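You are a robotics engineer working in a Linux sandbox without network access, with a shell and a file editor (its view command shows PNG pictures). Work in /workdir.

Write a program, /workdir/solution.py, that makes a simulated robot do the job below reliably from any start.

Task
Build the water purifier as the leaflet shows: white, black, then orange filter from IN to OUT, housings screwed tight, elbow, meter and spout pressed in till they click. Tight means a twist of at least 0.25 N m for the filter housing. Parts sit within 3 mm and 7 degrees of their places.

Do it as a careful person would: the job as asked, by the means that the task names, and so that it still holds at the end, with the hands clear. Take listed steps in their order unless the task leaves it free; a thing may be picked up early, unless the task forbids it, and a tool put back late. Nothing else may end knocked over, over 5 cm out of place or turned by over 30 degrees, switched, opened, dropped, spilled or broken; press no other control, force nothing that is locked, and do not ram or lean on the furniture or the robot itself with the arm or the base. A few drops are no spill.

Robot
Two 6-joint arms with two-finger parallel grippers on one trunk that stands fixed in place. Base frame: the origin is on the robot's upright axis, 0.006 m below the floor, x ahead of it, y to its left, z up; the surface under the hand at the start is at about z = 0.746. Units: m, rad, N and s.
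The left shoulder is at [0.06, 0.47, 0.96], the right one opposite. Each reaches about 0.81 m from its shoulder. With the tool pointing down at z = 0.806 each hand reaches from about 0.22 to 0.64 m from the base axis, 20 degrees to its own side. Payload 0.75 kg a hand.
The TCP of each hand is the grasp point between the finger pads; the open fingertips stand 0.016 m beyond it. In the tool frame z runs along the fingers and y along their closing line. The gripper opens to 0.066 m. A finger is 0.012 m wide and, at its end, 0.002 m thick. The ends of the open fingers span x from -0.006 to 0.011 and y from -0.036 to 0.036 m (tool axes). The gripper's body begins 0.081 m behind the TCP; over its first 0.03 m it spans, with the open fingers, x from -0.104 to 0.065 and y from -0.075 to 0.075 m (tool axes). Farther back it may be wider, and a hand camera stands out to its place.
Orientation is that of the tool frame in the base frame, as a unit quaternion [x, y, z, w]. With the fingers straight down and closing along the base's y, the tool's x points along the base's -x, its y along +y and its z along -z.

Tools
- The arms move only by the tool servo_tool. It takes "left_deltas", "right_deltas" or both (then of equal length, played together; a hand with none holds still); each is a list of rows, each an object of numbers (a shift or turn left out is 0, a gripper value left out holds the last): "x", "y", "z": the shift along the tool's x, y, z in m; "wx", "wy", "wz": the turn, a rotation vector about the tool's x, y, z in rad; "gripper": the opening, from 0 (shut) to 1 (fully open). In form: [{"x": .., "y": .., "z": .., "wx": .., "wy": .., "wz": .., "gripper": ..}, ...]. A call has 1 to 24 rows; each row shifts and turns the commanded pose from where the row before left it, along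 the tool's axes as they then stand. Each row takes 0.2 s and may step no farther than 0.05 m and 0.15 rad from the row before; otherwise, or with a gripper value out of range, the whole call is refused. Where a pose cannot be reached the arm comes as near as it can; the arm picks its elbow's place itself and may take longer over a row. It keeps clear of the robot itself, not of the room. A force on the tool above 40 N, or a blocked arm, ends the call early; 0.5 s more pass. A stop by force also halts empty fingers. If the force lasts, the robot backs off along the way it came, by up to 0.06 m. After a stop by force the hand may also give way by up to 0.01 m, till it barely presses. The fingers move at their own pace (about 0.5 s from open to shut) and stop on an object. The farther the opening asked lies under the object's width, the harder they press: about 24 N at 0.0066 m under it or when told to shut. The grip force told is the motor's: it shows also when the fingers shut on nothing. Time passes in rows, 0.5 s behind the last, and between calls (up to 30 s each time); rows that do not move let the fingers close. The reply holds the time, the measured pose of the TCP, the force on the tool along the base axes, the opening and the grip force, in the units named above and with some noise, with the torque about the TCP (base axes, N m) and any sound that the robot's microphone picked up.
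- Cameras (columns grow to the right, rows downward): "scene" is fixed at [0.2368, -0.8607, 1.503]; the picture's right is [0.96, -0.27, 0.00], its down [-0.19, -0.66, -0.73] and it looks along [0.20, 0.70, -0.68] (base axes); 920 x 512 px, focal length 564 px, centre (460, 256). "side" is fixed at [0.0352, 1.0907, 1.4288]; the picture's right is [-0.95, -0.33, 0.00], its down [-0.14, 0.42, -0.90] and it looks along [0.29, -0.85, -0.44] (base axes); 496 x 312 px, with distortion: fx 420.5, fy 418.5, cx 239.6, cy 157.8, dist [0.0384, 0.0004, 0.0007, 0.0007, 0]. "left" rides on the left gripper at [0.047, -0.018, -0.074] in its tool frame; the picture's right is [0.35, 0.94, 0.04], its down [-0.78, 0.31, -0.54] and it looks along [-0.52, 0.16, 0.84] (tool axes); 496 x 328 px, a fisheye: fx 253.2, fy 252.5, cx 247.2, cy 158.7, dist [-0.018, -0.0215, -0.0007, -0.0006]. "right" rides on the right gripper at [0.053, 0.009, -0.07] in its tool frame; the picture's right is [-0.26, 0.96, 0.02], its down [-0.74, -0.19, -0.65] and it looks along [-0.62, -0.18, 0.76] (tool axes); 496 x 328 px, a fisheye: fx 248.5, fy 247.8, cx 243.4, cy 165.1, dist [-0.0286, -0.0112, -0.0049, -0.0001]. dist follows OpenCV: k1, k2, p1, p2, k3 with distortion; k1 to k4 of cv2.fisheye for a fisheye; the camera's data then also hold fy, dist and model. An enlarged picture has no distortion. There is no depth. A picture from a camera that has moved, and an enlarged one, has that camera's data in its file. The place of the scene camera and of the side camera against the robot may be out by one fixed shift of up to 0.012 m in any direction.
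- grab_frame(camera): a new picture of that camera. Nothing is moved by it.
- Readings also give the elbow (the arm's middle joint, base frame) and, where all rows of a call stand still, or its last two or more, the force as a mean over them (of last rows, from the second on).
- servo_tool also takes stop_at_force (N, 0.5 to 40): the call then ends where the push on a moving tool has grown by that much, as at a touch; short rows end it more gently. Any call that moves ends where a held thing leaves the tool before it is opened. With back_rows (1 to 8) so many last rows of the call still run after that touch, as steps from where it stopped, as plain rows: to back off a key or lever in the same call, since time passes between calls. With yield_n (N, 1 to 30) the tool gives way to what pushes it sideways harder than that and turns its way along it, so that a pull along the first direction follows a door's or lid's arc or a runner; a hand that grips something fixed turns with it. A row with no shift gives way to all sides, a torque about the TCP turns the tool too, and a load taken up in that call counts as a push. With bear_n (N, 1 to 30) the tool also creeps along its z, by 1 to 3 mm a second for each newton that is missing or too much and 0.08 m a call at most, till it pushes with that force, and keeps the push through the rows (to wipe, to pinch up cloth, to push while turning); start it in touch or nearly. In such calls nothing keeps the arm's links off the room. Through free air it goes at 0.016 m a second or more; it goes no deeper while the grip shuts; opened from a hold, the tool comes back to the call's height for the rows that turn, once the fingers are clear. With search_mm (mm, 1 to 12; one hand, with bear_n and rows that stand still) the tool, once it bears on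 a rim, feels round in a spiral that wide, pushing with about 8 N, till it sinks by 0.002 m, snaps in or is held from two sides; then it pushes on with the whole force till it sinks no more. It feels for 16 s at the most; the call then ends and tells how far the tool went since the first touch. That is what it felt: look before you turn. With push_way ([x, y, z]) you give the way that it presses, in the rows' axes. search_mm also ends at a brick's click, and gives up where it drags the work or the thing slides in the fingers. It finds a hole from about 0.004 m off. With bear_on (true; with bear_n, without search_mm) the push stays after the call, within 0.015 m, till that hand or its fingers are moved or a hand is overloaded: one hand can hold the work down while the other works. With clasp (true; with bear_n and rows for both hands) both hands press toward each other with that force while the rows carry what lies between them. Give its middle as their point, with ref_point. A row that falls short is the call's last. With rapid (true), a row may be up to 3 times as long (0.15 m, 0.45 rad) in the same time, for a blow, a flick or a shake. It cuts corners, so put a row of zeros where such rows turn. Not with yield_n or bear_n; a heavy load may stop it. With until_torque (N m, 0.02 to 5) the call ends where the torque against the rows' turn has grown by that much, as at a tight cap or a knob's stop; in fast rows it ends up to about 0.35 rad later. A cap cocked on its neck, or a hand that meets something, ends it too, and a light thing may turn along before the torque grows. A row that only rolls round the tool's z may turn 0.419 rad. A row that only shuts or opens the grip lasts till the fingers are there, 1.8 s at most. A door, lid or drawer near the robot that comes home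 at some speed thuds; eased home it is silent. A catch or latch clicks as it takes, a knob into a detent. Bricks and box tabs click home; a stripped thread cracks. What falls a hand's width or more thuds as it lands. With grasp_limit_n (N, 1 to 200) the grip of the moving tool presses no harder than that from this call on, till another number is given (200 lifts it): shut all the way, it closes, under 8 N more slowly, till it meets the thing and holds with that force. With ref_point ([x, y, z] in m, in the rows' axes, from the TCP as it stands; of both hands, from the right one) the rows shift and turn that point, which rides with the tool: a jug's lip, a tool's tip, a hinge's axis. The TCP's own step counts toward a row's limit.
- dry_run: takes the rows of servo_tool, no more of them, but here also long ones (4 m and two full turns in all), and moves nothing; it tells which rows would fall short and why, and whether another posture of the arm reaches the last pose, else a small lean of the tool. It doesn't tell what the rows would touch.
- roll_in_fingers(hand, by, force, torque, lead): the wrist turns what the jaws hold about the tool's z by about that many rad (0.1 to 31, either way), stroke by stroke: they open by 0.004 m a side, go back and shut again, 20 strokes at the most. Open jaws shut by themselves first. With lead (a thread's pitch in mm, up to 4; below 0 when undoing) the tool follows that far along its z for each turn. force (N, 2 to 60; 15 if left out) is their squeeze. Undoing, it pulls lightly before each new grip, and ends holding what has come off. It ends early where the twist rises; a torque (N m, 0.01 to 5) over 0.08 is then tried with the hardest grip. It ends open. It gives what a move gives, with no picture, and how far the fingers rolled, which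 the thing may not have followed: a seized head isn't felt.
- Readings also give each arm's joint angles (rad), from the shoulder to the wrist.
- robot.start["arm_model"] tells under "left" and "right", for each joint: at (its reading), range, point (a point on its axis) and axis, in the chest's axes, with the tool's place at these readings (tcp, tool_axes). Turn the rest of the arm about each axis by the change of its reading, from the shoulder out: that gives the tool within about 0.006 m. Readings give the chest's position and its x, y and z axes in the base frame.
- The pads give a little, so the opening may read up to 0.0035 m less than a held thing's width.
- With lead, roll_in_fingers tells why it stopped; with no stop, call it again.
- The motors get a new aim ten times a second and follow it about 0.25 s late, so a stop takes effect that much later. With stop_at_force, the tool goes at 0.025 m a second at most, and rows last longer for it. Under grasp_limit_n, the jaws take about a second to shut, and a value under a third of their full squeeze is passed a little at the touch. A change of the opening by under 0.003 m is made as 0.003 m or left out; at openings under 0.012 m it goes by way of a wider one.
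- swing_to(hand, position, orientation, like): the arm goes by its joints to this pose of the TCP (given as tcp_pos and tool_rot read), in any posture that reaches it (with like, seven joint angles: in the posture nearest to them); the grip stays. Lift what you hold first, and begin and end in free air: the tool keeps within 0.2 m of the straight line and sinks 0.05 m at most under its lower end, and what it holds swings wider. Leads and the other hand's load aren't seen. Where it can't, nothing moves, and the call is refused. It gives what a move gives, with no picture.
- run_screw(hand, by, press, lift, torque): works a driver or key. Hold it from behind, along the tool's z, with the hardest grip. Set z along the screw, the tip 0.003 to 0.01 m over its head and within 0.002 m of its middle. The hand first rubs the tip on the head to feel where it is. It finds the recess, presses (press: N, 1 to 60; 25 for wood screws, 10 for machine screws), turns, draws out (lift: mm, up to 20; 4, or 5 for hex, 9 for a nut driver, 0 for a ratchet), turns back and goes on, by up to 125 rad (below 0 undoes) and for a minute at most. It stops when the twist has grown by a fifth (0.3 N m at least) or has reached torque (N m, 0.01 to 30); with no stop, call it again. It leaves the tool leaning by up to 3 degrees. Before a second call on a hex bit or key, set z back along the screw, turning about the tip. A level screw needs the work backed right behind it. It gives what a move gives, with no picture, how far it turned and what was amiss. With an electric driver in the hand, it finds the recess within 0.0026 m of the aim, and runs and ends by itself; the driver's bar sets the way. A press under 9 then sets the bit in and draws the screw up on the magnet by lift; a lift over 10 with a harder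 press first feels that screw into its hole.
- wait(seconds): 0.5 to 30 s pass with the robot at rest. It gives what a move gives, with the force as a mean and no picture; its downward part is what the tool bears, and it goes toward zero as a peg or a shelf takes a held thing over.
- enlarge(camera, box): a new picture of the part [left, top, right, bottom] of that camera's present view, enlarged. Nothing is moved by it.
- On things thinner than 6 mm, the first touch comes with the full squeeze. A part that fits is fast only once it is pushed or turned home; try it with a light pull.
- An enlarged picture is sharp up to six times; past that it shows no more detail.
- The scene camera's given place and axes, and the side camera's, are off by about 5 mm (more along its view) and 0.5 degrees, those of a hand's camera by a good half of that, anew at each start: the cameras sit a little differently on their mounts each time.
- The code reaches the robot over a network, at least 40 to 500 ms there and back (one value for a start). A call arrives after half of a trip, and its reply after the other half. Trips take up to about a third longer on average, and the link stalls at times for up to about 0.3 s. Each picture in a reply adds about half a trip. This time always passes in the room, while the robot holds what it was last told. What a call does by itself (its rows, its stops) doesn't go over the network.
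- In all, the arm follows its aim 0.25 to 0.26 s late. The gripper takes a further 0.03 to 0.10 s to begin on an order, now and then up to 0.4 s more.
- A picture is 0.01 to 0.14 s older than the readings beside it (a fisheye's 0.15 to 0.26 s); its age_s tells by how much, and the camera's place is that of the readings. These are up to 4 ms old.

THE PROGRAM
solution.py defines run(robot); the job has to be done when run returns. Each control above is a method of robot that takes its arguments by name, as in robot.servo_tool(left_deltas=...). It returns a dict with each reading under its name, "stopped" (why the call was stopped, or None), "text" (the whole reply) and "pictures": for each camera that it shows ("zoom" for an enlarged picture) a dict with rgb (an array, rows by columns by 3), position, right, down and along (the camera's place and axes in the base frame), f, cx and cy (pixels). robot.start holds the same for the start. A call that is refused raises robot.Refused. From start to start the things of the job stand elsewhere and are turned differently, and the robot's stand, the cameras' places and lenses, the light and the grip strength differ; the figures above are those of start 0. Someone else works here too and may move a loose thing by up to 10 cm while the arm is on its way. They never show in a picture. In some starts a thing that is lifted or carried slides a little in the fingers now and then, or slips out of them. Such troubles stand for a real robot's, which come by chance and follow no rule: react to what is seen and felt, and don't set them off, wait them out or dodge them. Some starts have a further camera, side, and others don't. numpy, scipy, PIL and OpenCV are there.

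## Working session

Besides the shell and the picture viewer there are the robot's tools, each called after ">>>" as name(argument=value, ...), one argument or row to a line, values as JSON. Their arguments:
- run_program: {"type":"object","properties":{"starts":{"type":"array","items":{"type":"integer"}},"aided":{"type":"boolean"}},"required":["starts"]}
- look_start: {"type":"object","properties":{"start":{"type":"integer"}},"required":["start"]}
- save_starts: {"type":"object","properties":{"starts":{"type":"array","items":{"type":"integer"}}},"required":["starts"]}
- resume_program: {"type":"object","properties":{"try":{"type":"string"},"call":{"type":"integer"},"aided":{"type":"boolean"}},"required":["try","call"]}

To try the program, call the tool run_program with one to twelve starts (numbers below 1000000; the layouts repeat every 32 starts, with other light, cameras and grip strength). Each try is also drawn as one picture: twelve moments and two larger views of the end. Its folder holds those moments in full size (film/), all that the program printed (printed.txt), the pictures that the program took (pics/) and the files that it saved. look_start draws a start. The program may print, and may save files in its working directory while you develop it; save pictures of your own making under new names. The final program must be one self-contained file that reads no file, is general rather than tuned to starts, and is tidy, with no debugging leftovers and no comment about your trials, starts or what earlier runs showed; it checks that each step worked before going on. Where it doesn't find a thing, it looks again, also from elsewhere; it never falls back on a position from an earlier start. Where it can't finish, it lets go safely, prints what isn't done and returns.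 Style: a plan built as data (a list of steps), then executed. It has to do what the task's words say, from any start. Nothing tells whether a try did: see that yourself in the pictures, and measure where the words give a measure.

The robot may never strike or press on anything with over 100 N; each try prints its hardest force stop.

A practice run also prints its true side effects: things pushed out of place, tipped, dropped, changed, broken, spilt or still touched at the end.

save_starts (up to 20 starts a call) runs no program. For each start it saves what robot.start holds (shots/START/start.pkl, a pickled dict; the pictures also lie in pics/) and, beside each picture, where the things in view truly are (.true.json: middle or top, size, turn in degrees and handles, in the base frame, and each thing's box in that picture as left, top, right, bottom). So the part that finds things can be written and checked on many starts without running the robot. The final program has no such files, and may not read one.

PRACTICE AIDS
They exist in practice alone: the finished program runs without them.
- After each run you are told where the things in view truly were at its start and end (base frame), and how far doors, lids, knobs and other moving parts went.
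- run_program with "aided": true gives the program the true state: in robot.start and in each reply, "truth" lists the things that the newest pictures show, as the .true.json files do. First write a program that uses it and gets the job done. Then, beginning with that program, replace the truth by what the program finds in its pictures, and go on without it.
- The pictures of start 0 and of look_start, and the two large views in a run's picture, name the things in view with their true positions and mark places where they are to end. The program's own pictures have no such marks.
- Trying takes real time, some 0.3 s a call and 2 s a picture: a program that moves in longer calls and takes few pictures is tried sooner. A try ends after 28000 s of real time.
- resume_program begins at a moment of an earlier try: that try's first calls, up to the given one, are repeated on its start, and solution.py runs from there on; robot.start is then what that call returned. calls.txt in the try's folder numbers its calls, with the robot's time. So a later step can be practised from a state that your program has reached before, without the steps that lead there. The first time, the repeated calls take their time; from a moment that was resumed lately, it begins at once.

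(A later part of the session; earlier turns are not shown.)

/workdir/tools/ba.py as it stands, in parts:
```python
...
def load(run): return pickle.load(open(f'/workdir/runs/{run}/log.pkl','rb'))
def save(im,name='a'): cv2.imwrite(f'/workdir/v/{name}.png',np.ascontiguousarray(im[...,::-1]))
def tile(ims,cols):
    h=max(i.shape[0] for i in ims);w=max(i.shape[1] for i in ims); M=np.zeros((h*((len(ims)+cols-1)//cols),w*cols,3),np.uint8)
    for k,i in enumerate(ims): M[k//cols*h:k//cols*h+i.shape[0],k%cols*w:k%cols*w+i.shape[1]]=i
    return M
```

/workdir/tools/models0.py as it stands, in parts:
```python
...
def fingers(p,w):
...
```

View /workdir/v/a.png

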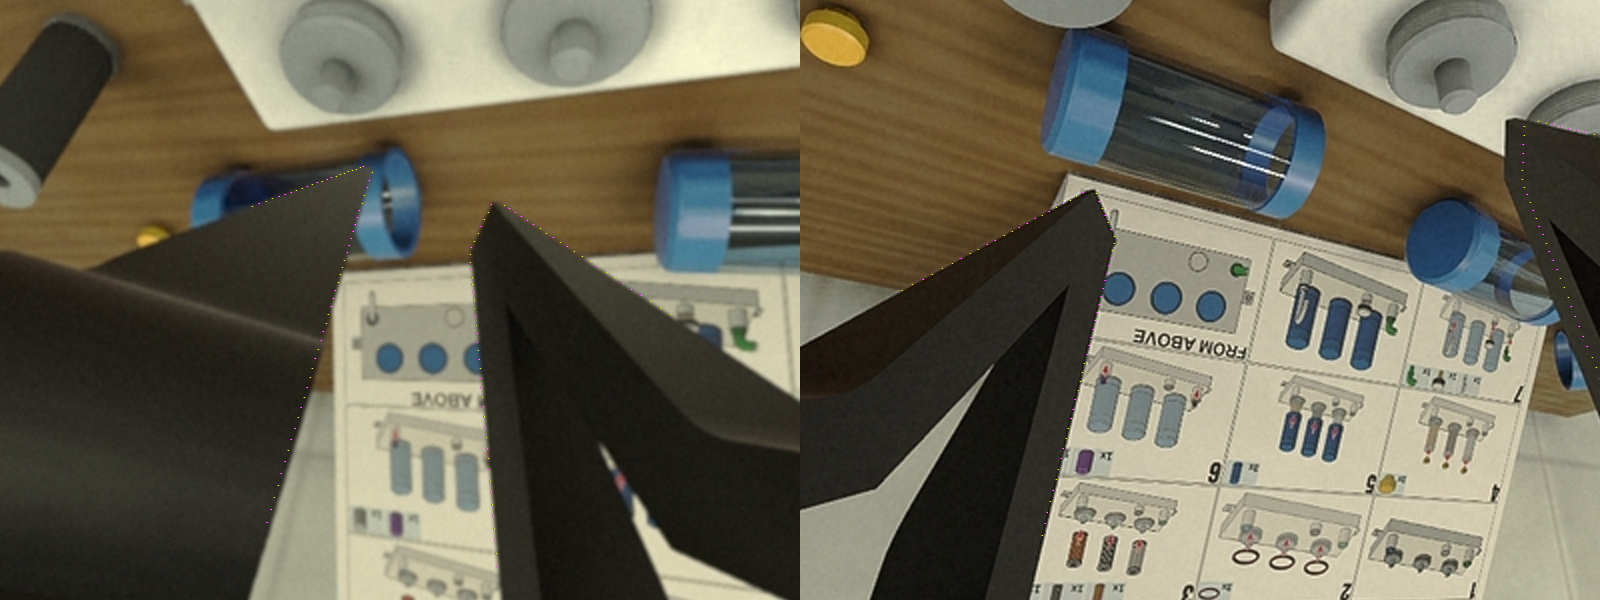

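```bash
cd /workdir
cat > /tmp/t.py <<'EOF'
exec(open('/workdir/tools/ba.py').read())
L=load('005_start0')+load('005_start7')
def g(t): return [e['r']['pictures']['zoom']['rgb'] for e in L if e['tag']==t and e['name']=='enlarge']
sp=g('spout')
save(tile(g('inlet elbow')[1:3]+[sp[2],sp[3],g('pressure meter')[0],g('filter plug')[3],g('in')[1],g('sealing ring')[2]],4))
EOF
python3 /tmp/t.py
```

```text
(no output)
```

View /workdir/v/a.png

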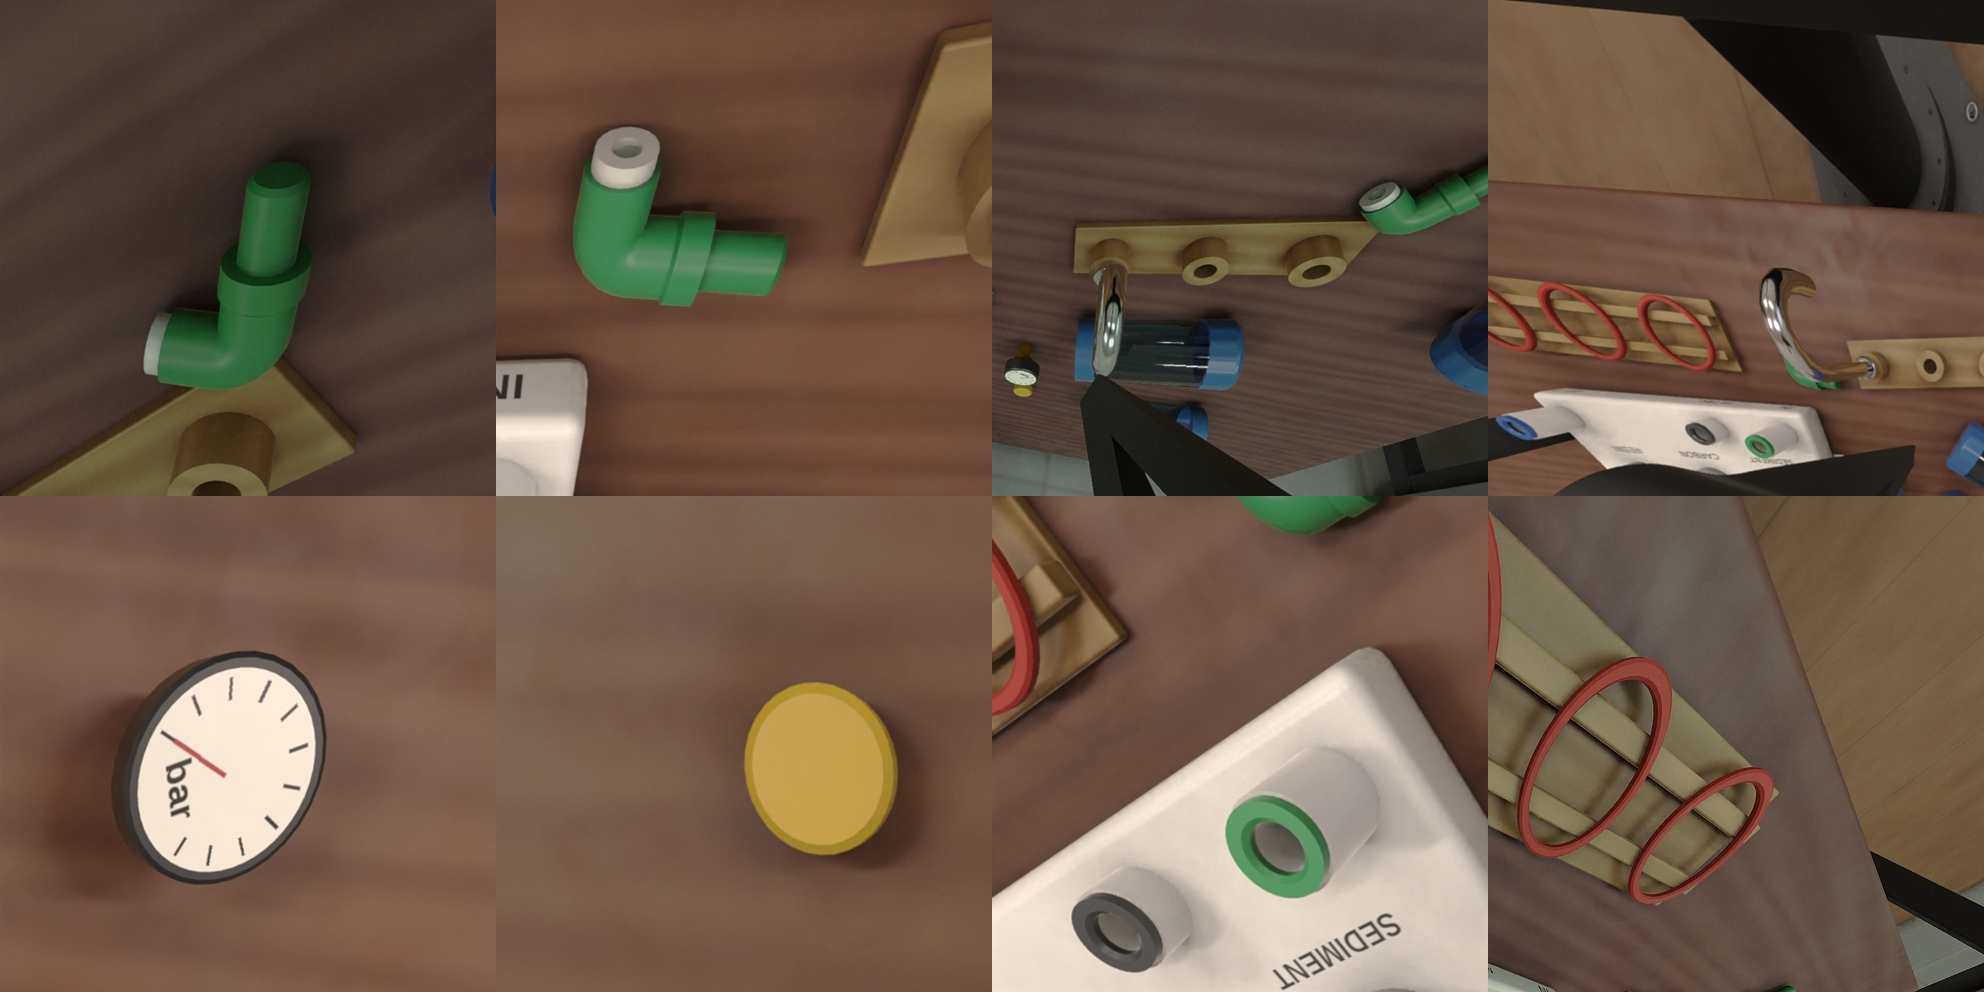

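```bash
cd /workdir; ls; ls src tools runs
```

```text
pics
runs
shots
solution.py
src
start0
tools
v
runs:
001_start0
003_start0
003_start1
003_start2
003_start3
004_start0
004_start7
004_start9
005_start0
005_start7

src:
a_geometry.py
b_shape.py
exp_base.py

tools:
armfit.py
ba.py
models0.py
mont.py
```

```bash
cd /workdir; cat src/a_geometry.py src/b_shape.py src/exp_base.py
```

```text
"""Builds the water purifier as its leaflet shows.

Known shapes are fitted to the edges in the pictures. One Kalman filter holds where the parts, the cameras and the
hands truly are, so that each grasp and each insertion is steered by what the hand's own camera sees.
"""
import heapq
import itertools
from collections import namedtuple

import cv2
import numpy as np
from scipy.spatial import ConvexHull
from scipy.spatial.transform import Rotation

cv2.setNumThreads(1)

MM = 1e-3
DEG = np.pi / 180
X, Y, Z = np.eye(3)
HANDS = ("left", "right")


class Trouble(Exception):
    """A step did not work; it may be tried again."""


# ---------------------------------------------------------------------------------------------------- geometry

def unit(v):
    v = np.asarray(v, float)
    return v / (np.linalg.norm(v, axis=-1, keepdims=True) + 1e-12)


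def norm(v):
    return float(np.linalg.norm(v))


def wrap(angle):
    return (angle + np.pi) % (2 * np.pi) - np.pi


def cross(a, b):
    return a[..., [1, 2, 0]] * b[..., [2, 0, 1]] - a[..., [2, 0, 1]] * b[..., [1, 2, 0]]


def skew(v):
    return np.array([[0, -v[2], v[1]], [v[2], 0, -v[0]], [-v[1], v[0], 0]])


def turn(vector):
    """Rotation matrix of a rotation vector."""
    return cv2.Rodrigues(np.asarray(vector, float))[0]


def turn_vector(matrix):
    return Rotation.from_matrix(matrix).as_rotvec()


def turn_onto(a, b):
    """The smallest rotation that takes direction a to direction b."""
    axis = cross(a, b)
    if norm(axis) < 1e-9:
        return np.eye(3) if a @ b > 0 else turn(np.pi * across(a)[0])
    return turn(unit(axis) * np.arctan2(norm(axis), a @ b))


def across(axis):
    """Two unit vectors square to the axis and to each other."""
    u = unit(cross(Y if abs(axis[1]) < 0.9 else X, axis))
    return u, cross(axis, u)


def angle_between(a, b):
    return float(np.arctan2(norm(cross(a, b)), a @ b))


def pose(position=(0, 0, 0), rotation=np.eye(3)):
    matrix = np.eye(4)
    matrix[:3, :3], matrix[:3, 3] = rotation, position
    return matrix


def inverse(frame):
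    return pose(-frame[:3, :3].T @ frame[:3, 3], frame[:3, :3].T)


def apply(frame, points):
    return points @ frame[:3, :3].T + frame[:3, 3]


def shifted(frame, shift):
    return pose(frame[:3, 3] + shift, frame[:3, :3])


def nudged(frame, twist, pivot=None):
    """The frame shifted by twist[:3] and turned by twist[3:] about the pivot, which is its origin by default."""
    pivot = frame[:3, 3] if pivot is None else pivot
    rotation = turn(twist[3:])
    return pose(pivot + twist[:3] + rotation @ (frame[:3, 3] - pivot), rotation @ frame[:3, :3])


def twist_between(a, b):
    return np.r_[b[:3, 3] - a[:3, 3], turn_vector(b[:3, :3] @ a[:3, :3].T)]


def lever(offset):
    """Takes a twist about one point to the same twist about a point that lies so far from it."""
    matrix = np.eye(6)
    matrix[:3, 3:] = -skew(offset)
    return matrix


def yaw_of(direction):
    return float(np.arctan2(direction[1], direction[0]))


def ramp(value, low, high):
    return np.clip((value - low) / (high - low), 0, 1)


# ------------------------------------------------------------------------------------------------------ shapes

class Shape:
    """The outline of a thing, given in mm: its edges, the solids that hide things and samples of its colours."""

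    def __init__(self, spacing=2.0):
        self.spacing = spacing
        self.edges = np.zeros((0, 8))
        self.spots = np.zeros((0, 3))
        self.colours = []
        self.rods = np.zeros((0, 7))
        self.hulls = []

    def _add_edges(self, points, tangents, radius, pitch):
        rows = np.c_[points * MM, unit(tangents), np.full(len(points), radius * MM), np.full(len(points), pitch * MM)]
        self.edges = np.vstack([self.edges, rows])

    def _count(self, length, least=1):
        return max(least, int(length / self.spacing + 0.4321))

    def path(self, points, radius=0.0):
        """A sharp edge through the points or, with a radius, both outlines of a tube round them."""
        points = np.asarray(points, float)
        steps = np.diff(points, axis=0)
        for side in (radius, -radius) if radius else (0.0,):
            self._add_edges(points[:-1] + steps / 2, steps, side, np.linalg.norm(steps, axis=1).mean())

    def line(self, a, b, radius=0.0):
        self.path(np.linspace(a, b, self._count(norm(np.subtract(a, b))) + 1), radius)

    def _round(self, centre, radius, axis, count):
        u, v = across(np.asarray(axis, float))
        angles = np.linspace(0, 2 * np.pi, count, endpoint=False)[:, None]
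        outward = np.cos(angles) * u + np.sin(angles) * v
        return centre + radius * outward, outward

    def circle(self, centre, radius, axis=Z, thickness=0.0):
        count = self._count(2 * np.pi * radius, 20)
        points, outward = self._round(centre, radius, axis, count)
        for side in (thickness, -thickness) if thickness else (0.0,):
            self._add_edges(points, cross(np.asarray(axis, float), outward), side, 2 * np.pi * radius / count)

    def rod(self, a, b, radius):
        self.rods = np.vstack([self.rods, np.r_[a, b, radius] * MM])

    def hull(self, corners):
        corners = np.asarray(corners, float) * MM
        self.hulls.append((corners, np.unique(ConvexHull(corners).equations.round(7), axis=0)))

    def paint(self, points, colour):
        self.spots = np.vstack([self.spots, np.asarray(points, float) * MM])
        self.colours += [colour] * len(points)

    def paint_round(self, centre, radius, colour, axis=Z, count=10):
        self.paint(self._round(centre, radius, axis, count)[0], colour)

    def drum(self, radius, low, high, colour=None, at=(0, 0, 0), axis=Z, rims=(True, True)):
        """A cylinder from low to high along the axis."""
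        a, b = np.add(at, low * axis), np.add(at, high * axis)
        self.rod(a, b, radius)
        self.line(a, b, radius)
        for end, sharp in zip((a, b), rims):
            if sharp:
                self.circle(end, radius, axis)
        if colour:
            for share in (0.5,) if high - low < 20 else (0.2, 0.5, 0.8):
                self.paint_round(a + share * (b - a), radius, colour, axis)

    def pipe(self, points, radius):
        self.path(points, radius)
        for a, b in zip(points[:-1:2], points[2::2]):
            self.rod(a, b, radius - 0.3)


def hidden_by(shape, points, eye, margin=-0.35 * MM):
    """Which points the shape's solids hide from the eye, all in the shape's frame."""
    rays = eye - points
    hidden = np.zeros(len(points), bool)
    with np.errstate(divide="ignore", invalid="ignore"):
        if len(shape.rods):
            starts, spans, radii = shape.rods[:, :3], shape.rods[:, 3:6] - shape.rods[:, :3], shape.rods[:, 6]
            axes, lengths = unit(spans), np.linalg.norm(spans, axis=1)
            height, climb = points @ axes.T - (starts * axes).sum(1), rays @ axes.T
            a = (rays ** 2).sum(1)[:, None] - climb ** 2 + 1e-14
            b = (points * rays).sum(1)[:, None] - rays @ starts.T - height * climb
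            c = ((points ** 2).sum(1)[:, None] - 2 * points @ starts.T + (starts ** 2).sum(1) - height ** 2
                 - (radii + margin) ** 2)
            root = np.sqrt(b * b - a * c)
            foot, top = (-margin - height) / climb, (lengths + margin - height) / climb
            enter = np.maximum(np.maximum((-b - root) / a, np.minimum(foot, top)), 0)
            leave = np.minimum(np.minimum((-b + root) / a, np.maximum(foot, top)), 1)
            hidden |= (enter < leave).any(1)
        for _, planes in shape.hulls:
            climb = rays @ planes[:, :3].T
            crossing = (margin - planes[:, 3] - points @ planes[:, :3].T) / climb
            enter = np.where(climb < 0, crossing, 0).max(1)
            leave = np.where(climb >= 0, crossing, 1).min(1)
            hidden |= np.maximum(enter, 0) < np.minimum(leave, 1)
    return hidden


def outline(shape, eye):
    """The shape's edge points as they appear from the eye, in the shape's frame."""
    points, tangents, radii = shape.edges[:, :3], shape.edges[:, 3:6], shape.edges[:, 6:7]
    toward = eye - points
    toward -= tangents * (toward * tangents).sum(1, keepdims=True)
    ratio = np.minimum(np.abs(radii) / (np.linalg.norm(toward, axis=1, keepdims=True) + 1e-9), 1)
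    toward = unit(toward)
    return points + np.abs(radii) * ratio * toward + radii * np.sqrt(1 - ratio ** 2) * cross(tangents, toward)

import numpy as np, pickle, time, cv2, os
from scipy.spatial.transform import Rotation as Rot
np.set_printoptions(precision=4,suppress=True,linewidth=200)
def rz(a): c,s=np.cos(a),np.sin(a); return np.array([[c,-s,0],[s,c,0],[0,0,1.]])
def ry(a): c,s=np.cos(a),np.sin(a); return np.array([[c,0,s],[0,1.,0],[-s,0,c]])
def rx(a): c,s=np.cos(a),np.sin(a); return np.array([[1.,0,0],[0,c,-s],[0,s,c]])
SH={'left':np.array([.06,.47,.96]),'right':np.array([.06,-.47,.96])}
D=np.pi/180
def ori(psi,th,phi=0): return rz(psi)@ry(np.pi-th)@rz(phi)
def heading(h,p): return np.arctan2(p[1]-SH[h][1],p[0]-SH[h][0])
def reach(h,p,R): return np.linalg.norm(p-R[:,2]*.1997-SH[h])
def proj(c,P):
    d=np.atleast_2d(P)-c['position']; x,y,z=d@c['right'],d@c['down'],d@c['along']
    if c.get('model')=='fisheye':
        r=np.hypot(x,y); t=np.arctan2(r,z); k=c['dist']; td=t*(1+k[0]*t**2+k[1]*t**4+k[2]*t**6+k[3]*t**8); x,y=x*td/r,y*td/r
    else:
        x,y=x/z,y/z
        if c.get('model')=='radial':
            k=c['dist'];r2=x*x+y*y;g=1+k[0]*r2+k[1]*r2*r2; x,y=x*g,y*g
    return np.c_[c['cx']+c['f']*x,c['cy']+c.get('fy',c['f'])*y]
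class X:
    def __init__(s,robot):
        s.r=robot; s.last=robot.start; s.log=[]; s.tag=''
        s.cmd={h:s.pose(h) for h in SH}; s.cams=dict(robot.start['pictures'])
        s.mount={}
        for h in SH:
            p,R=s.pose(h);c=s.cams[h]
            s.mount[h]={k:R.T@(c[k]-(p if k=='position' else 0)) for k in('position','right','down','along')}
        s.log.append(dict(name='start',tag='',r=dict(robot.start)))
    def pose(s,h): return np.array(s.last[h+'_tcp_pos']),Rot.from_quat(s.last[h+'_tool_rot']).as_matrix()
    def call(s,name,**k):
        r=getattr(s.r,name)(**k)
        if 'time' in r: s.last=r
        s.log.append(dict(name=name,tag=s.tag,k=k,r=r,cmd=dict(s.cmd),last={a:b for a,b in s.last.items() if a not in('pictures','text')}))
        return r
    def swing(s,h,p,R):
        s.cmd[h]=(np.array(p),R)
        return s.call('swing_to',hand=h,position=list(map(float,p)),orientation=list(map(float,Rot.from_matrix(R).as_quat())))
    def rows(s,h,way,step=.03,turn=.12):
        p0,R0=s.cmd[h]; rows=[]
        for p,R in way:
            w=Rot.from_matrix(R0.T@R).as_rotvec(); n=max(1,int(np.ceil(max(np.linalg.norm(p-p0)/step,np.linalg.norm(w)/turn))))
            for i in range(n):
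                d=(R0@Rot.from_rotvec(w*i/n).as_matrix()).T@(p-p0)/n
                rows.append(dict(zip(('x','y','z','wx','wy','wz'),map(float,np.r_[d,w/n]))))
            p0,R0=p,R
        s.cmd[h]=(np.array(p0),R0)
        return rows
    def move(s,h,p,R=None,step=.03,turn=.12,tail=0,**k):
        R=s.cmd[h][1] if R is None else R
        rows=s.rows(h,[(np.array(p),R)],step,turn)+[{}]*tail
        for i in range(0,len(rows),24):
            r=s.call('servo_tool',**{h+'_deltas':rows[i:i+24]},**k)
            if r['stopped']: s.cmd[h]=s.pose(h); break
        return r
    def grip(s,h,w,**k): return s.call('servo_tool',**{h+'_deltas':[{'gripper':min(1,w/.066)}]},**k)
    def cam(s,n):
        if n not in SH: return s.cams[n]
        p,R=s.pose(n); c=dict(s.cams[n]); c.update({k:R@v+(p if k=='position' else 0) for k,v in s.mount[n].items()}); return c
    def zoom(s,n,P,rad):
        c=s.cam(n); uv=proj(c,P)[0]; r=rad/np.linalg.norm(P-c['position'])*c['f']; H,W=c['rgb'].shape[:2]
        b=[max(0,uv[0]-r),max(0,uv[1]-r),min(W,uv[0]+r),min(H,uv[1]+r)]
        if b[2]-b[0]<12 or b[3]-b[1]<12: return None
        return s.call('enlarge',camera=n,box=[int(v) for v in b])
    def park(s):
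        s.swing('right',[.2,-.7,1.1],ori(-60*D,0)); s.swing('left',[.2,.7,1.1],ori(60*D,0))
    def save(s): pickle.dump(s.log,open('log.pkl','wb'))
```

```bash
cd /workdir; cat tools/ba.py tools/armfit.py tools/models0.py
```

```text
# offline bundle adjustment of shape parameters
import sys,pickle,numpy as np,cv2
exec(open('/workdir/src/a_geometry.py').read()); exec(open('/workdir/src/b_shape.py').read())
np.set_printoptions(precision=2,suppress=True,linewidth=200)
def camframe(c):
    R=np.c_[c['right'],c['down'],c['along']]; u,_,vt=np.linalg.svd(R); return pose(c['position'],u@vt)
class V:
    def __init__(s,c):
        s.rgb=c['rgb']; s.f=c['f']; s.c=np.array([c['cx'],c['cy']])-.5; s.T=camframe(c); s._F=None
    @property
    def F(s):
        if s._F is None: s._F=cv2.GaussianBlur(s.rgb.astype(np.float32),(0,0),.7).astype(np.float16)
        return s._F.astype(np.float32)
    def pr(s,Pc): return Pc[:,:2]/np.maximum(Pc[:,2:],1e-3)*s.f+s.c
MIX=np.array([[.33,.34,.33],[1,-1,0],[.5,.5,-1]],np.float32).T
def points(v,shape,rel,extra=()):
    eye=inverse(rel)[:3,3]; P=outline(shape,eye); Pc=apply(rel,P); uv=v.pr(Pc)
    t=v.pr(Pc+shape.edges[:,3:6]@rel[:3,:3].T*1e-4)-uv; ln=np.linalg.norm(t,axis=1)*1e4*shape.edges[:,7]; t=unit(t); n=np.c_[-t[:,1],t[:,0]]
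    H,W=v.rgb.shape[:2]
    ok=~hidden_by(shape,P,eye)&(Pc[:,2]>.02)&(uv>4).all(1)&(uv[:,0]<W-5)&(uv[:,1]<H-5)
    for sh,r in extra: ok&=~hidden_by(sh,apply(inverse(r),Pc),inverse(r)[:3,3],.001)
    return Pc,uv,n,ok,np.minimum(ln/4,1)
def match(v,uv,n,W,sig,dark=0):
    s=np.arange(-W-1.5,W+1.6,.5,dtype=np.float32); t=np.c_[n[:,1],-n[:,0]]; F=v.F
    pr=0
    for k in(-1,0,1):
        q=((uv+k*t)[:,None]+n[:,None]*s[None,:,None]).astype(np.float32)
        pr=pr+cv2.remap(F,q[...,0],q[...,1],cv2.INTER_CUBIC,borderMode=cv2.BORDER_REPLICATE)/3
    g=np.linalg.norm((pr[:,4:]-pr[:,:-4])@MIX,axis=2); lum=pr.mean(2)[:,2:-2]
    pk=(g[:,1:-1]>=g[:,:-2])&(g[:,1:-1]>g[:,2:]); ss=s[3:-3]; gg=g[:,1:-1]/(lum[:,1:-1]+40)
    sc=pk*(gg>.03)*gg/(gg+.1)*np.exp(-.5*(ss/sig)**2)
    i=sc.argmax(1); r=np.arange(len(i)); a,b,c=g[r,i],g[r,i+1],g[r,i+2]
    d=ss[i]+.5*np.clip(.5*(a-c)/(a-2*b+c-1e-9),-1,1); w=(sc[r,i]>0)*gg[r,i]/(gg[r,i]+.1)
    if dark: w=w*(lum.min(1)>dark)
    return d,w
def jac(v,Pc,n,piv):
    g=np.c_[n,-(n*Pc[:,:2]).sum(1)/Pc[:,2]]*v.f/Pc[:,2:]
    return np.c_[g,cross(Pc-piv,g)]
def fit(v,shape,rel,sched=((10,6),(8,4),(5,3),(4,2),(3,1.5),(3,1.2)),sd=(.02,.1),extra=(),dark=0):
    for W,sig in sched:
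        Pc,uv,n,ok,ln=points(v,shape,rel,extra)
        if ok.sum()<10: return rel,0
        Pc,uv,n,ln=Pc[ok],uv[ok],n[ok],ln[ok]; d,w=match(v,uv,n,W,sig,dark); J=jac(v,Pc,n,rel[:3,3]); x=np.zeros(6)
        for it in range(4):
            ww=w*ln/(1+((d-J@x)/(sig*.5))**2)/sig**2
            x=np.linalg.solve(J.T@(J*ww[:,None])+np.diag([sd[0]**-2]*3+[sd[1]**-2]*3),J.T@(ww*d))
        rel=nudged(rel,x)
    return rel,float((ln*(w>0)*(np.abs(d-J@x)<1)).sum()/ln.sum())
def draw(v,shape,rel,k=1,extra=(),img=None):
    im=cv2.resize(v.rgb,None,fx=k,fy=k,interpolation=cv2.INTER_CUBIC) if img is None else img
    Pc,uv,n,ok,ln=points(v,shape,rel,extra)
    for p in uv[ok]: 
        x,y=np.round((p+.5)*k-.5).astype(int); im[y,x]=(255,0,255)
        if k>1: im[y,x+1]=(255,255,0)
    return im
def search(v,shape,rel,R,extra=()):
    Pc,uv,n,ok,ln=points(v,shape,rel,extra)
    if ok.sum()<10: return rel,0
    F=cv2.GaussianBlur(v.F,(0,0),.7); G=F@MIX; lum=F.mean(2)+40
    gx=cv2.Sobel(G,-1,1,0)/4; gy=cv2.Sobel(G,-1,0,1)/4; E=[]
    for k in range(8):
        a=k*np.pi/8; p=np.linalg.norm(gx*np.cos(a)+gy*np.sin(a),axis=2)/lum; q=np.linalg.norm(-gx*np.sin(a)+gy*np.cos(a),axis=2)/lum
        e=np.maximum(p-q,0); E.append(np.pad(cv2.GaussianBlur((e/(e+.1)).astype(np.float32),(0,0),1.),R))
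    S=0;b=np.round(np.arctan2(n[:,1],n[:,0])/np.pi*8).astype(int)%8
    for (x,y),k,l in zip(np.round(uv[ok]).astype(int),b[ok],ln[ok]): S=S+l*E[k][y:y+2*R+1,x:x+2*R+1]
    y,x=np.unravel_index(S.argmax(),S.shape); c=Pc[ok].mean(0); u=v.pr(c[None])[0]+[x-R,y-R]
    Rr=turn_onto(unit(c),unit(np.r_[(u-v.c)/v.f,1]))
    return pose((0,0,0),Rr)@rel,S.max()/ln[ok].sum()
def bundle(build,par,free,obs,sched=((4,2),(3,1.5),(3,1.2),(3,1),(3,1)),psd=2.,dark=0):
    # obs: list of dict(v,rel,extra,prior sd)
    for W,sig in sched:
        sh=build(par); dsh=[build({**par,k:par[k]+1e-6}) for k in free]; m=len(free); A=np.eye(m)/psd**2; B=np.zeros(m); keep=[]; res=[]
        for o in obs:
            v,rel=o['v'],o['rel']; Pc,uv,n,ok,ln=points(v,sh,rel,o.get('extra',()))
            if ok.sum()<10: continue
            eye=inverse(rel)[:3,3]
            Js=np.array([((v.pr(apply(rel,outline(s2,eye)))-uv)*n).sum(1)/1e-6 for s2 in dsh]).T[ok]
            d,w=match(v,uv[ok],n[ok],W,sig,dark); J=jac(v,Pc[ok],n[ok],rel[:3,3]); ww=w*ln[ok]/(1+(d/(sig*.5))**2)**2
            Hpp=J.T@(J*ww[:,None])+np.diag([.02**-2]*3+[.1**-2]*3)+o.get('info',0); Hps=J.T@(Js*ww[:,None]); gp=J.T@(ww*d)
            if 'info' in o: gp=gp+o['info']@twist_between(rel,o['rel0'])
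            Hi=np.linalg.inv(Hpp); A+=Js.T@(Js*ww[:,None])-Hps.T@Hi@Hps; B+=Js.T@(ww*d)-Hps.T@Hi@gp; keep.append((o,Hi,Hps,gp))
            o['q']=float((ln[ok]*(w>0)*(np.abs(d)<1)).sum()/ln[ok].sum()); res.append(np.sqrt((ww*d*d).sum()/ww.sum()))
        x=np.linalg.solve(A,B)
        for o,Hi,Hps,gp in keep: o['rel']=nudged(o['rel'],Hi@(gp-Hps@x))
        par={**par,**{k:par[k]+e for k,e in zip(free,x)}}
    sd=np.sqrt(np.diag(np.linalg.inv(A)))*.4
    print('rms %.2f q %.2f'%(np.mean(res),np.mean([o.get('q',0) for o in obs])),', '.join('%s=%.2f(%.2f)'%(k,par[k],e) for k,e in zip(free,sd)))
    return par
def load(run): return pickle.load(open(f'/workdir/runs/{run}/log.pkl','rb'))
def save(im,name='a'): cv2.imwrite(f'/workdir/v/{name}.png',np.ascontiguousarray(im[...,::-1]))
def tile(ims,cols):
    h=max(i.shape[0] for i in ims);w=max(i.shape[1] for i in ims); M=np.zeros((h*((len(ims)+cols-1)//cols),w*cols,3),np.uint8)
    for k,i in enumerate(ims): M[k//cols*h:k//cols*h+i.shape[0],k%cols*w:k%cols*w+i.shape[1]]=i
    return M
exec(open('/workdir/tools/ba.py').read())
from scipy.optimize import least_squares
SH={'left':np.array([.06,.47,.96]),'right':np.array([.06,-.47,.96])}
SG={'left':np.array([-1,1,1,-1,1,-1]),'right':np.ones(6)}
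def chain(h,q):
    R=turn(Z*q[0]); p=SH[h]; ax=[Z,R@Y]; pt=[p,p]
    R=R@turn(Y*q[1]); p=p+R@[.06,0,.3]; ax.append(R@Y); pt.append(p)
    R=R@turn(Y*q[2]); p=p+R@[0,0,.3]; ax.append(R@Z); pt.append(p)
    R=R@turn(Z*q[3]); ax.append(R@Y); pt.append(p)
    R=R@turn(Y*q[4]); ax.append(R@Z); pt.append(p)
    R=R@turn(Z*q[5]); return pose(p+R@[0,0,.1997],R),np.array(ax),np.array(pt)
def joints(r,h): return np.array(r[h+'_joint angles'])[[0,1,3,4,5,6]]*SG[h]
def tool(r,h): return pose(r[h+'_tcp_pos'],Rotation.from_quat(r[h+'_tool_rot']).as_matrix())
def manifold(p):
    s=Shape(3.0); e=p['e']; x0,x1,hy=p['x0'],p['x1'],p['hy']; H=p['H']
    cs=[(x0+e,-hy+e),(x1-e,-hy+e),(x1-e,hy-e),(x0+e,hy-e)]
    for a,b in zip(cs,cs[1:]+cs[:1]):
        s.line((*a,-e),(*b,-e),e); s.line((*a,-e),(*a,-H+e),e); s.line((*a,-H+e),(*b,-H+e),e)
        s.rod((*a,-e),(*b,-e),e); s.rod((*a,-e),(*a,-H+e),e); s.rod((*a,-H+e),(*b,-H+e),e)
    for dx,dy,dz in((0,e,e),(e,0,e),(e,e,0)):
        s.hull([(x,y,z) for x in(x0+dx,x1-dx) for y in(-hy+dy,hy-dy) for z in(-dz,-H+dz)])
    # a rounded edge shows only its outer outline
    for y in(-p['pitch'],0,p['pitch']):
        s.drum(p['br'],0,p['bh'],at=(0,y,0))
        s.drum(p['sr'],p['bh'],p['sh'],at=(0,y,0),rims=(False,False)); s.circle((0,y,p['sh2']),p['sr2'])
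    for y,h in((p['py'],p['ph']),(p['my'],p['mh']),(-p['py'],p['ph'])):
        at=(p['px'],y,0)
        s.drum(p['pr'],0,h-p['ch'],at=at,rims=(True,False)); s.drum(p['cr'],h-p['ch'],h,at=at); s.circle((p['px'],y,h),p['ir'])
    return s
PM=dict(e=5,x0=-102,x1=40,hy=147,H=30,pitch=90,br=24,bh=11,sr=6.7,sh=29,sh2=31,sr2=5,py=125,ph=36,my=45,mh=18,px=-77,pr=12,ch=4,cr=11,ir=8)
def fingers(p,w):
    s=Shape(1.5)
    for g in(1,-1):
        f=lambda x,y,z:np.array([x,g*(w/2+y),z])
        A,B,E=f(p['xa'],p['ya'],p['za']),f(p['xb'],p['ya'],p['za']),f(p['xa'],p['ya']+p['t'],p['za'])
        C=f(p['xc'],p['yc'],-30); F=f(p['xf'],p['yf'],-15)
        s.line(A,B); s.line(B,C); s.line(E,F)
    return s
```

View /workdir/start0/pics/000_scene.png

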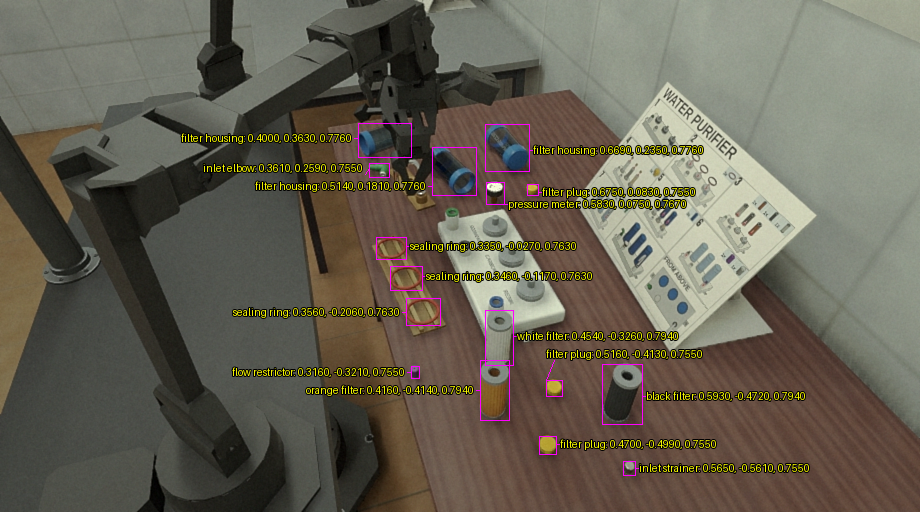

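```bash
cd /workdir; ls shots/0 shots/0/pics; cat shots/0/pics/*scene.true.json | head -60; python3 -c "
import pickle
L=pickle.load(open('runs/005_start0/log.pkl','rb'))
from collections import Counter
print(Counter((e['tag'],e['name']) for e in L))
"; ls runs/005_start0 runs/005_start0/film; du -sh runs
```

```text
shots/0:
pics
start.pkl

shots/0/pics:
000_left.json
000_left.png
000_left.true.json
000_right.json
000_right.png
000_right.true.json
000_scene.json
000_scene.png
000_scene.true.json
000_side.json
000_side.png
000_side.true.json
{"time_s": 0.0, "things": [{"name": "sealing ring", "centre": [0.335, -0.027, 0.763], "size": [0.059, 0.059, 0.005], "yaw": 99.0, "tilt": 0, "foot_top_z": [0.76, 0.765], "box": [376, 237, 406, 259]}, {"name": "white filter", "centre": [0.454, -0.326, 0.794], "size": [0.039, 0.039, 0.095], "yaw": 52.0, "tilt": 0, "foot_top_z": [0.746, 0.841], "box": [485, 310, 513, 365]}, {"name": "filter plug", "centre": [0.516, -0.413, 0.755], "size": [0.024, 0.024, 0.017], "yaw": -53.0, "tilt": 0, "foot_top_z": [0.746, 0.763], "box": [546, 380, 562, 396]}, {"name": "sealing ring", "centre": [0.346, -0.117, 0.763], "size": [0.059, 0.059, 0.005], "yaw": 97.0, "tilt": 0, "foot_top_z": [0.76, 0.765], "box": [390, 266, 422, 290]}, {"name": "black filter", "centre": [0.593, -0.472, 0.794], "size": [0.039, 0.039, 0.095], "yaw": -7.0, "tilt": 0, "foot_top_z": [0.746, 0.841], "box": [602, 364, 642, 424]}, {"name": "filter plug", "centre": [0.675, 0.083, 0.755], "size": [0.024, 0.024, 0.017], "yaw": 20.0, "tilt": 0, "foot_top_z": [0.746, 0.763], "box": [527, 184, 538, 195]}, {"name": "sealing ring", "centre": [0.356, -0.206, 0.763], "size": [0.059, 0.059, 0.005], "yaw": -64.0, "tilt": 0, "foot_top_z": [0.76, 0.765], "box": [406, 298, 440, 325]}, {"name": "orange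 filter", "centre": [0.416, -0.414, 0.794], "size": [0.039, 0.039, 0.095], "yaw": 152.0, "tilt": 0, "foot_top_z": [0.746, 0.841], "box": [480, 360, 509, 420]}, {"name": "filter plug", "centre": [0.47, -0.499, 0.755], "size": [0.024, 0.024, 0.017], "yaw": 16.0, "tilt": 0, "foot_top_z": [0.746, 0.763], "box": [539, 436, 556, 454]}, {"name": "inlet strainer", "centre": [0.565, -0.561, 0.755], "size": [0.012, 0.012, 0.018], "yaw": -157.0, "tilt": 0, "foot_top_z": [0.746, 0.764], "box": [623, 461, 635, 475]}, {"name": "flow restrictor", "centre": [0.316, -0.321, 0.755], "size": [0.012, 0.012, 0.018], "yaw": 160.0, "tilt": 0, "foot_top_z": [0.746, 0.764], "box": [411, 366, 419, 378]}, {"name": "filter housing", "centre": [0.669, 0.235, 0.776], "size": [0.059, 0.059, 0.123], "yaw": 96.0, "tilt": 90, "foot_top_z": [0.746, 0.805], "box": [485, 124, 529, 171]}, {"name": "filter housing", "centre": [0.4, 0.363, 0.776], "size": [0.059, 0.059, 0.123], "yaw": -162.0, "tilt": 90, "foot_top_z": [0.746, 0.805], "box": [358, 123, 411, 157]}, {"name": "filter housing", "centre": [0.514, 0.181, 0.776], "size": [0.059, 0.059, 0.123], "yaw": -75.0, "tilt": 90, "foot_top_z": [0.746, 0.805], "box": [432, 147, 476, 195]}, {"name": "inlet elbow", "centre": [0.361, 0.259, 0.755], "size": [0.034, 0.019, 0.053], "yaw": 60.0, "tilt": 84, "foot_top_z": [0.74, 0.77], "box": [369, 163, 389, 177]}, {"name": "pressure meter", "centre": [0.583, 0.075, 0.767], "size": [0.038, 0.038, 0.042], "yaw": -111.0, "tilt": 0, "foot_top_z": [0.746, 0.788], "box": [486, 182, 504, 204]}]}Counter({('move', 'servo_tool'): 21, ('cal', 'enlarge'): 12, ('grip', 'enlarge'): 10, ('sealing ring', 'enlarge'): 6, ('', 'swing_to'): 3, ('boss', 'enlarge'): 3, ('filter plug', 'enlarge'): 3, ('leaf', 'enlarge'): 3, ('spout', 'enlarge'):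 3, ('white filter', 'enlarge'): 2, ('out', 'enlarge'): 2, ('met', 'enlarge'): 2, ('inlet elbow', 'enlarge'): 2, ('filter housing', 'enlarge'): 2, ('', 'start'): 1, ('black filter', 'enlarge'): 1, ('orange filter', 'enlarge'): 1, ('in', 'enlarge'): 1, ('boss', 'servo_tool'): 1, ('move', 'swing_to'): 1})
runs/005_start0:
calls.txt
film
film.png
log.pkl
pics
printed.txt
solution.py

runs/005_start0/film:
00_0s.png
01_6s.png
02_17s.png
03_22s.png
04_30s.png
05_41s.png
06_47s.png
07_59s.png
08_65s.png
09_71s.png
10_82s.png
11_82s.png
442M	runs
```

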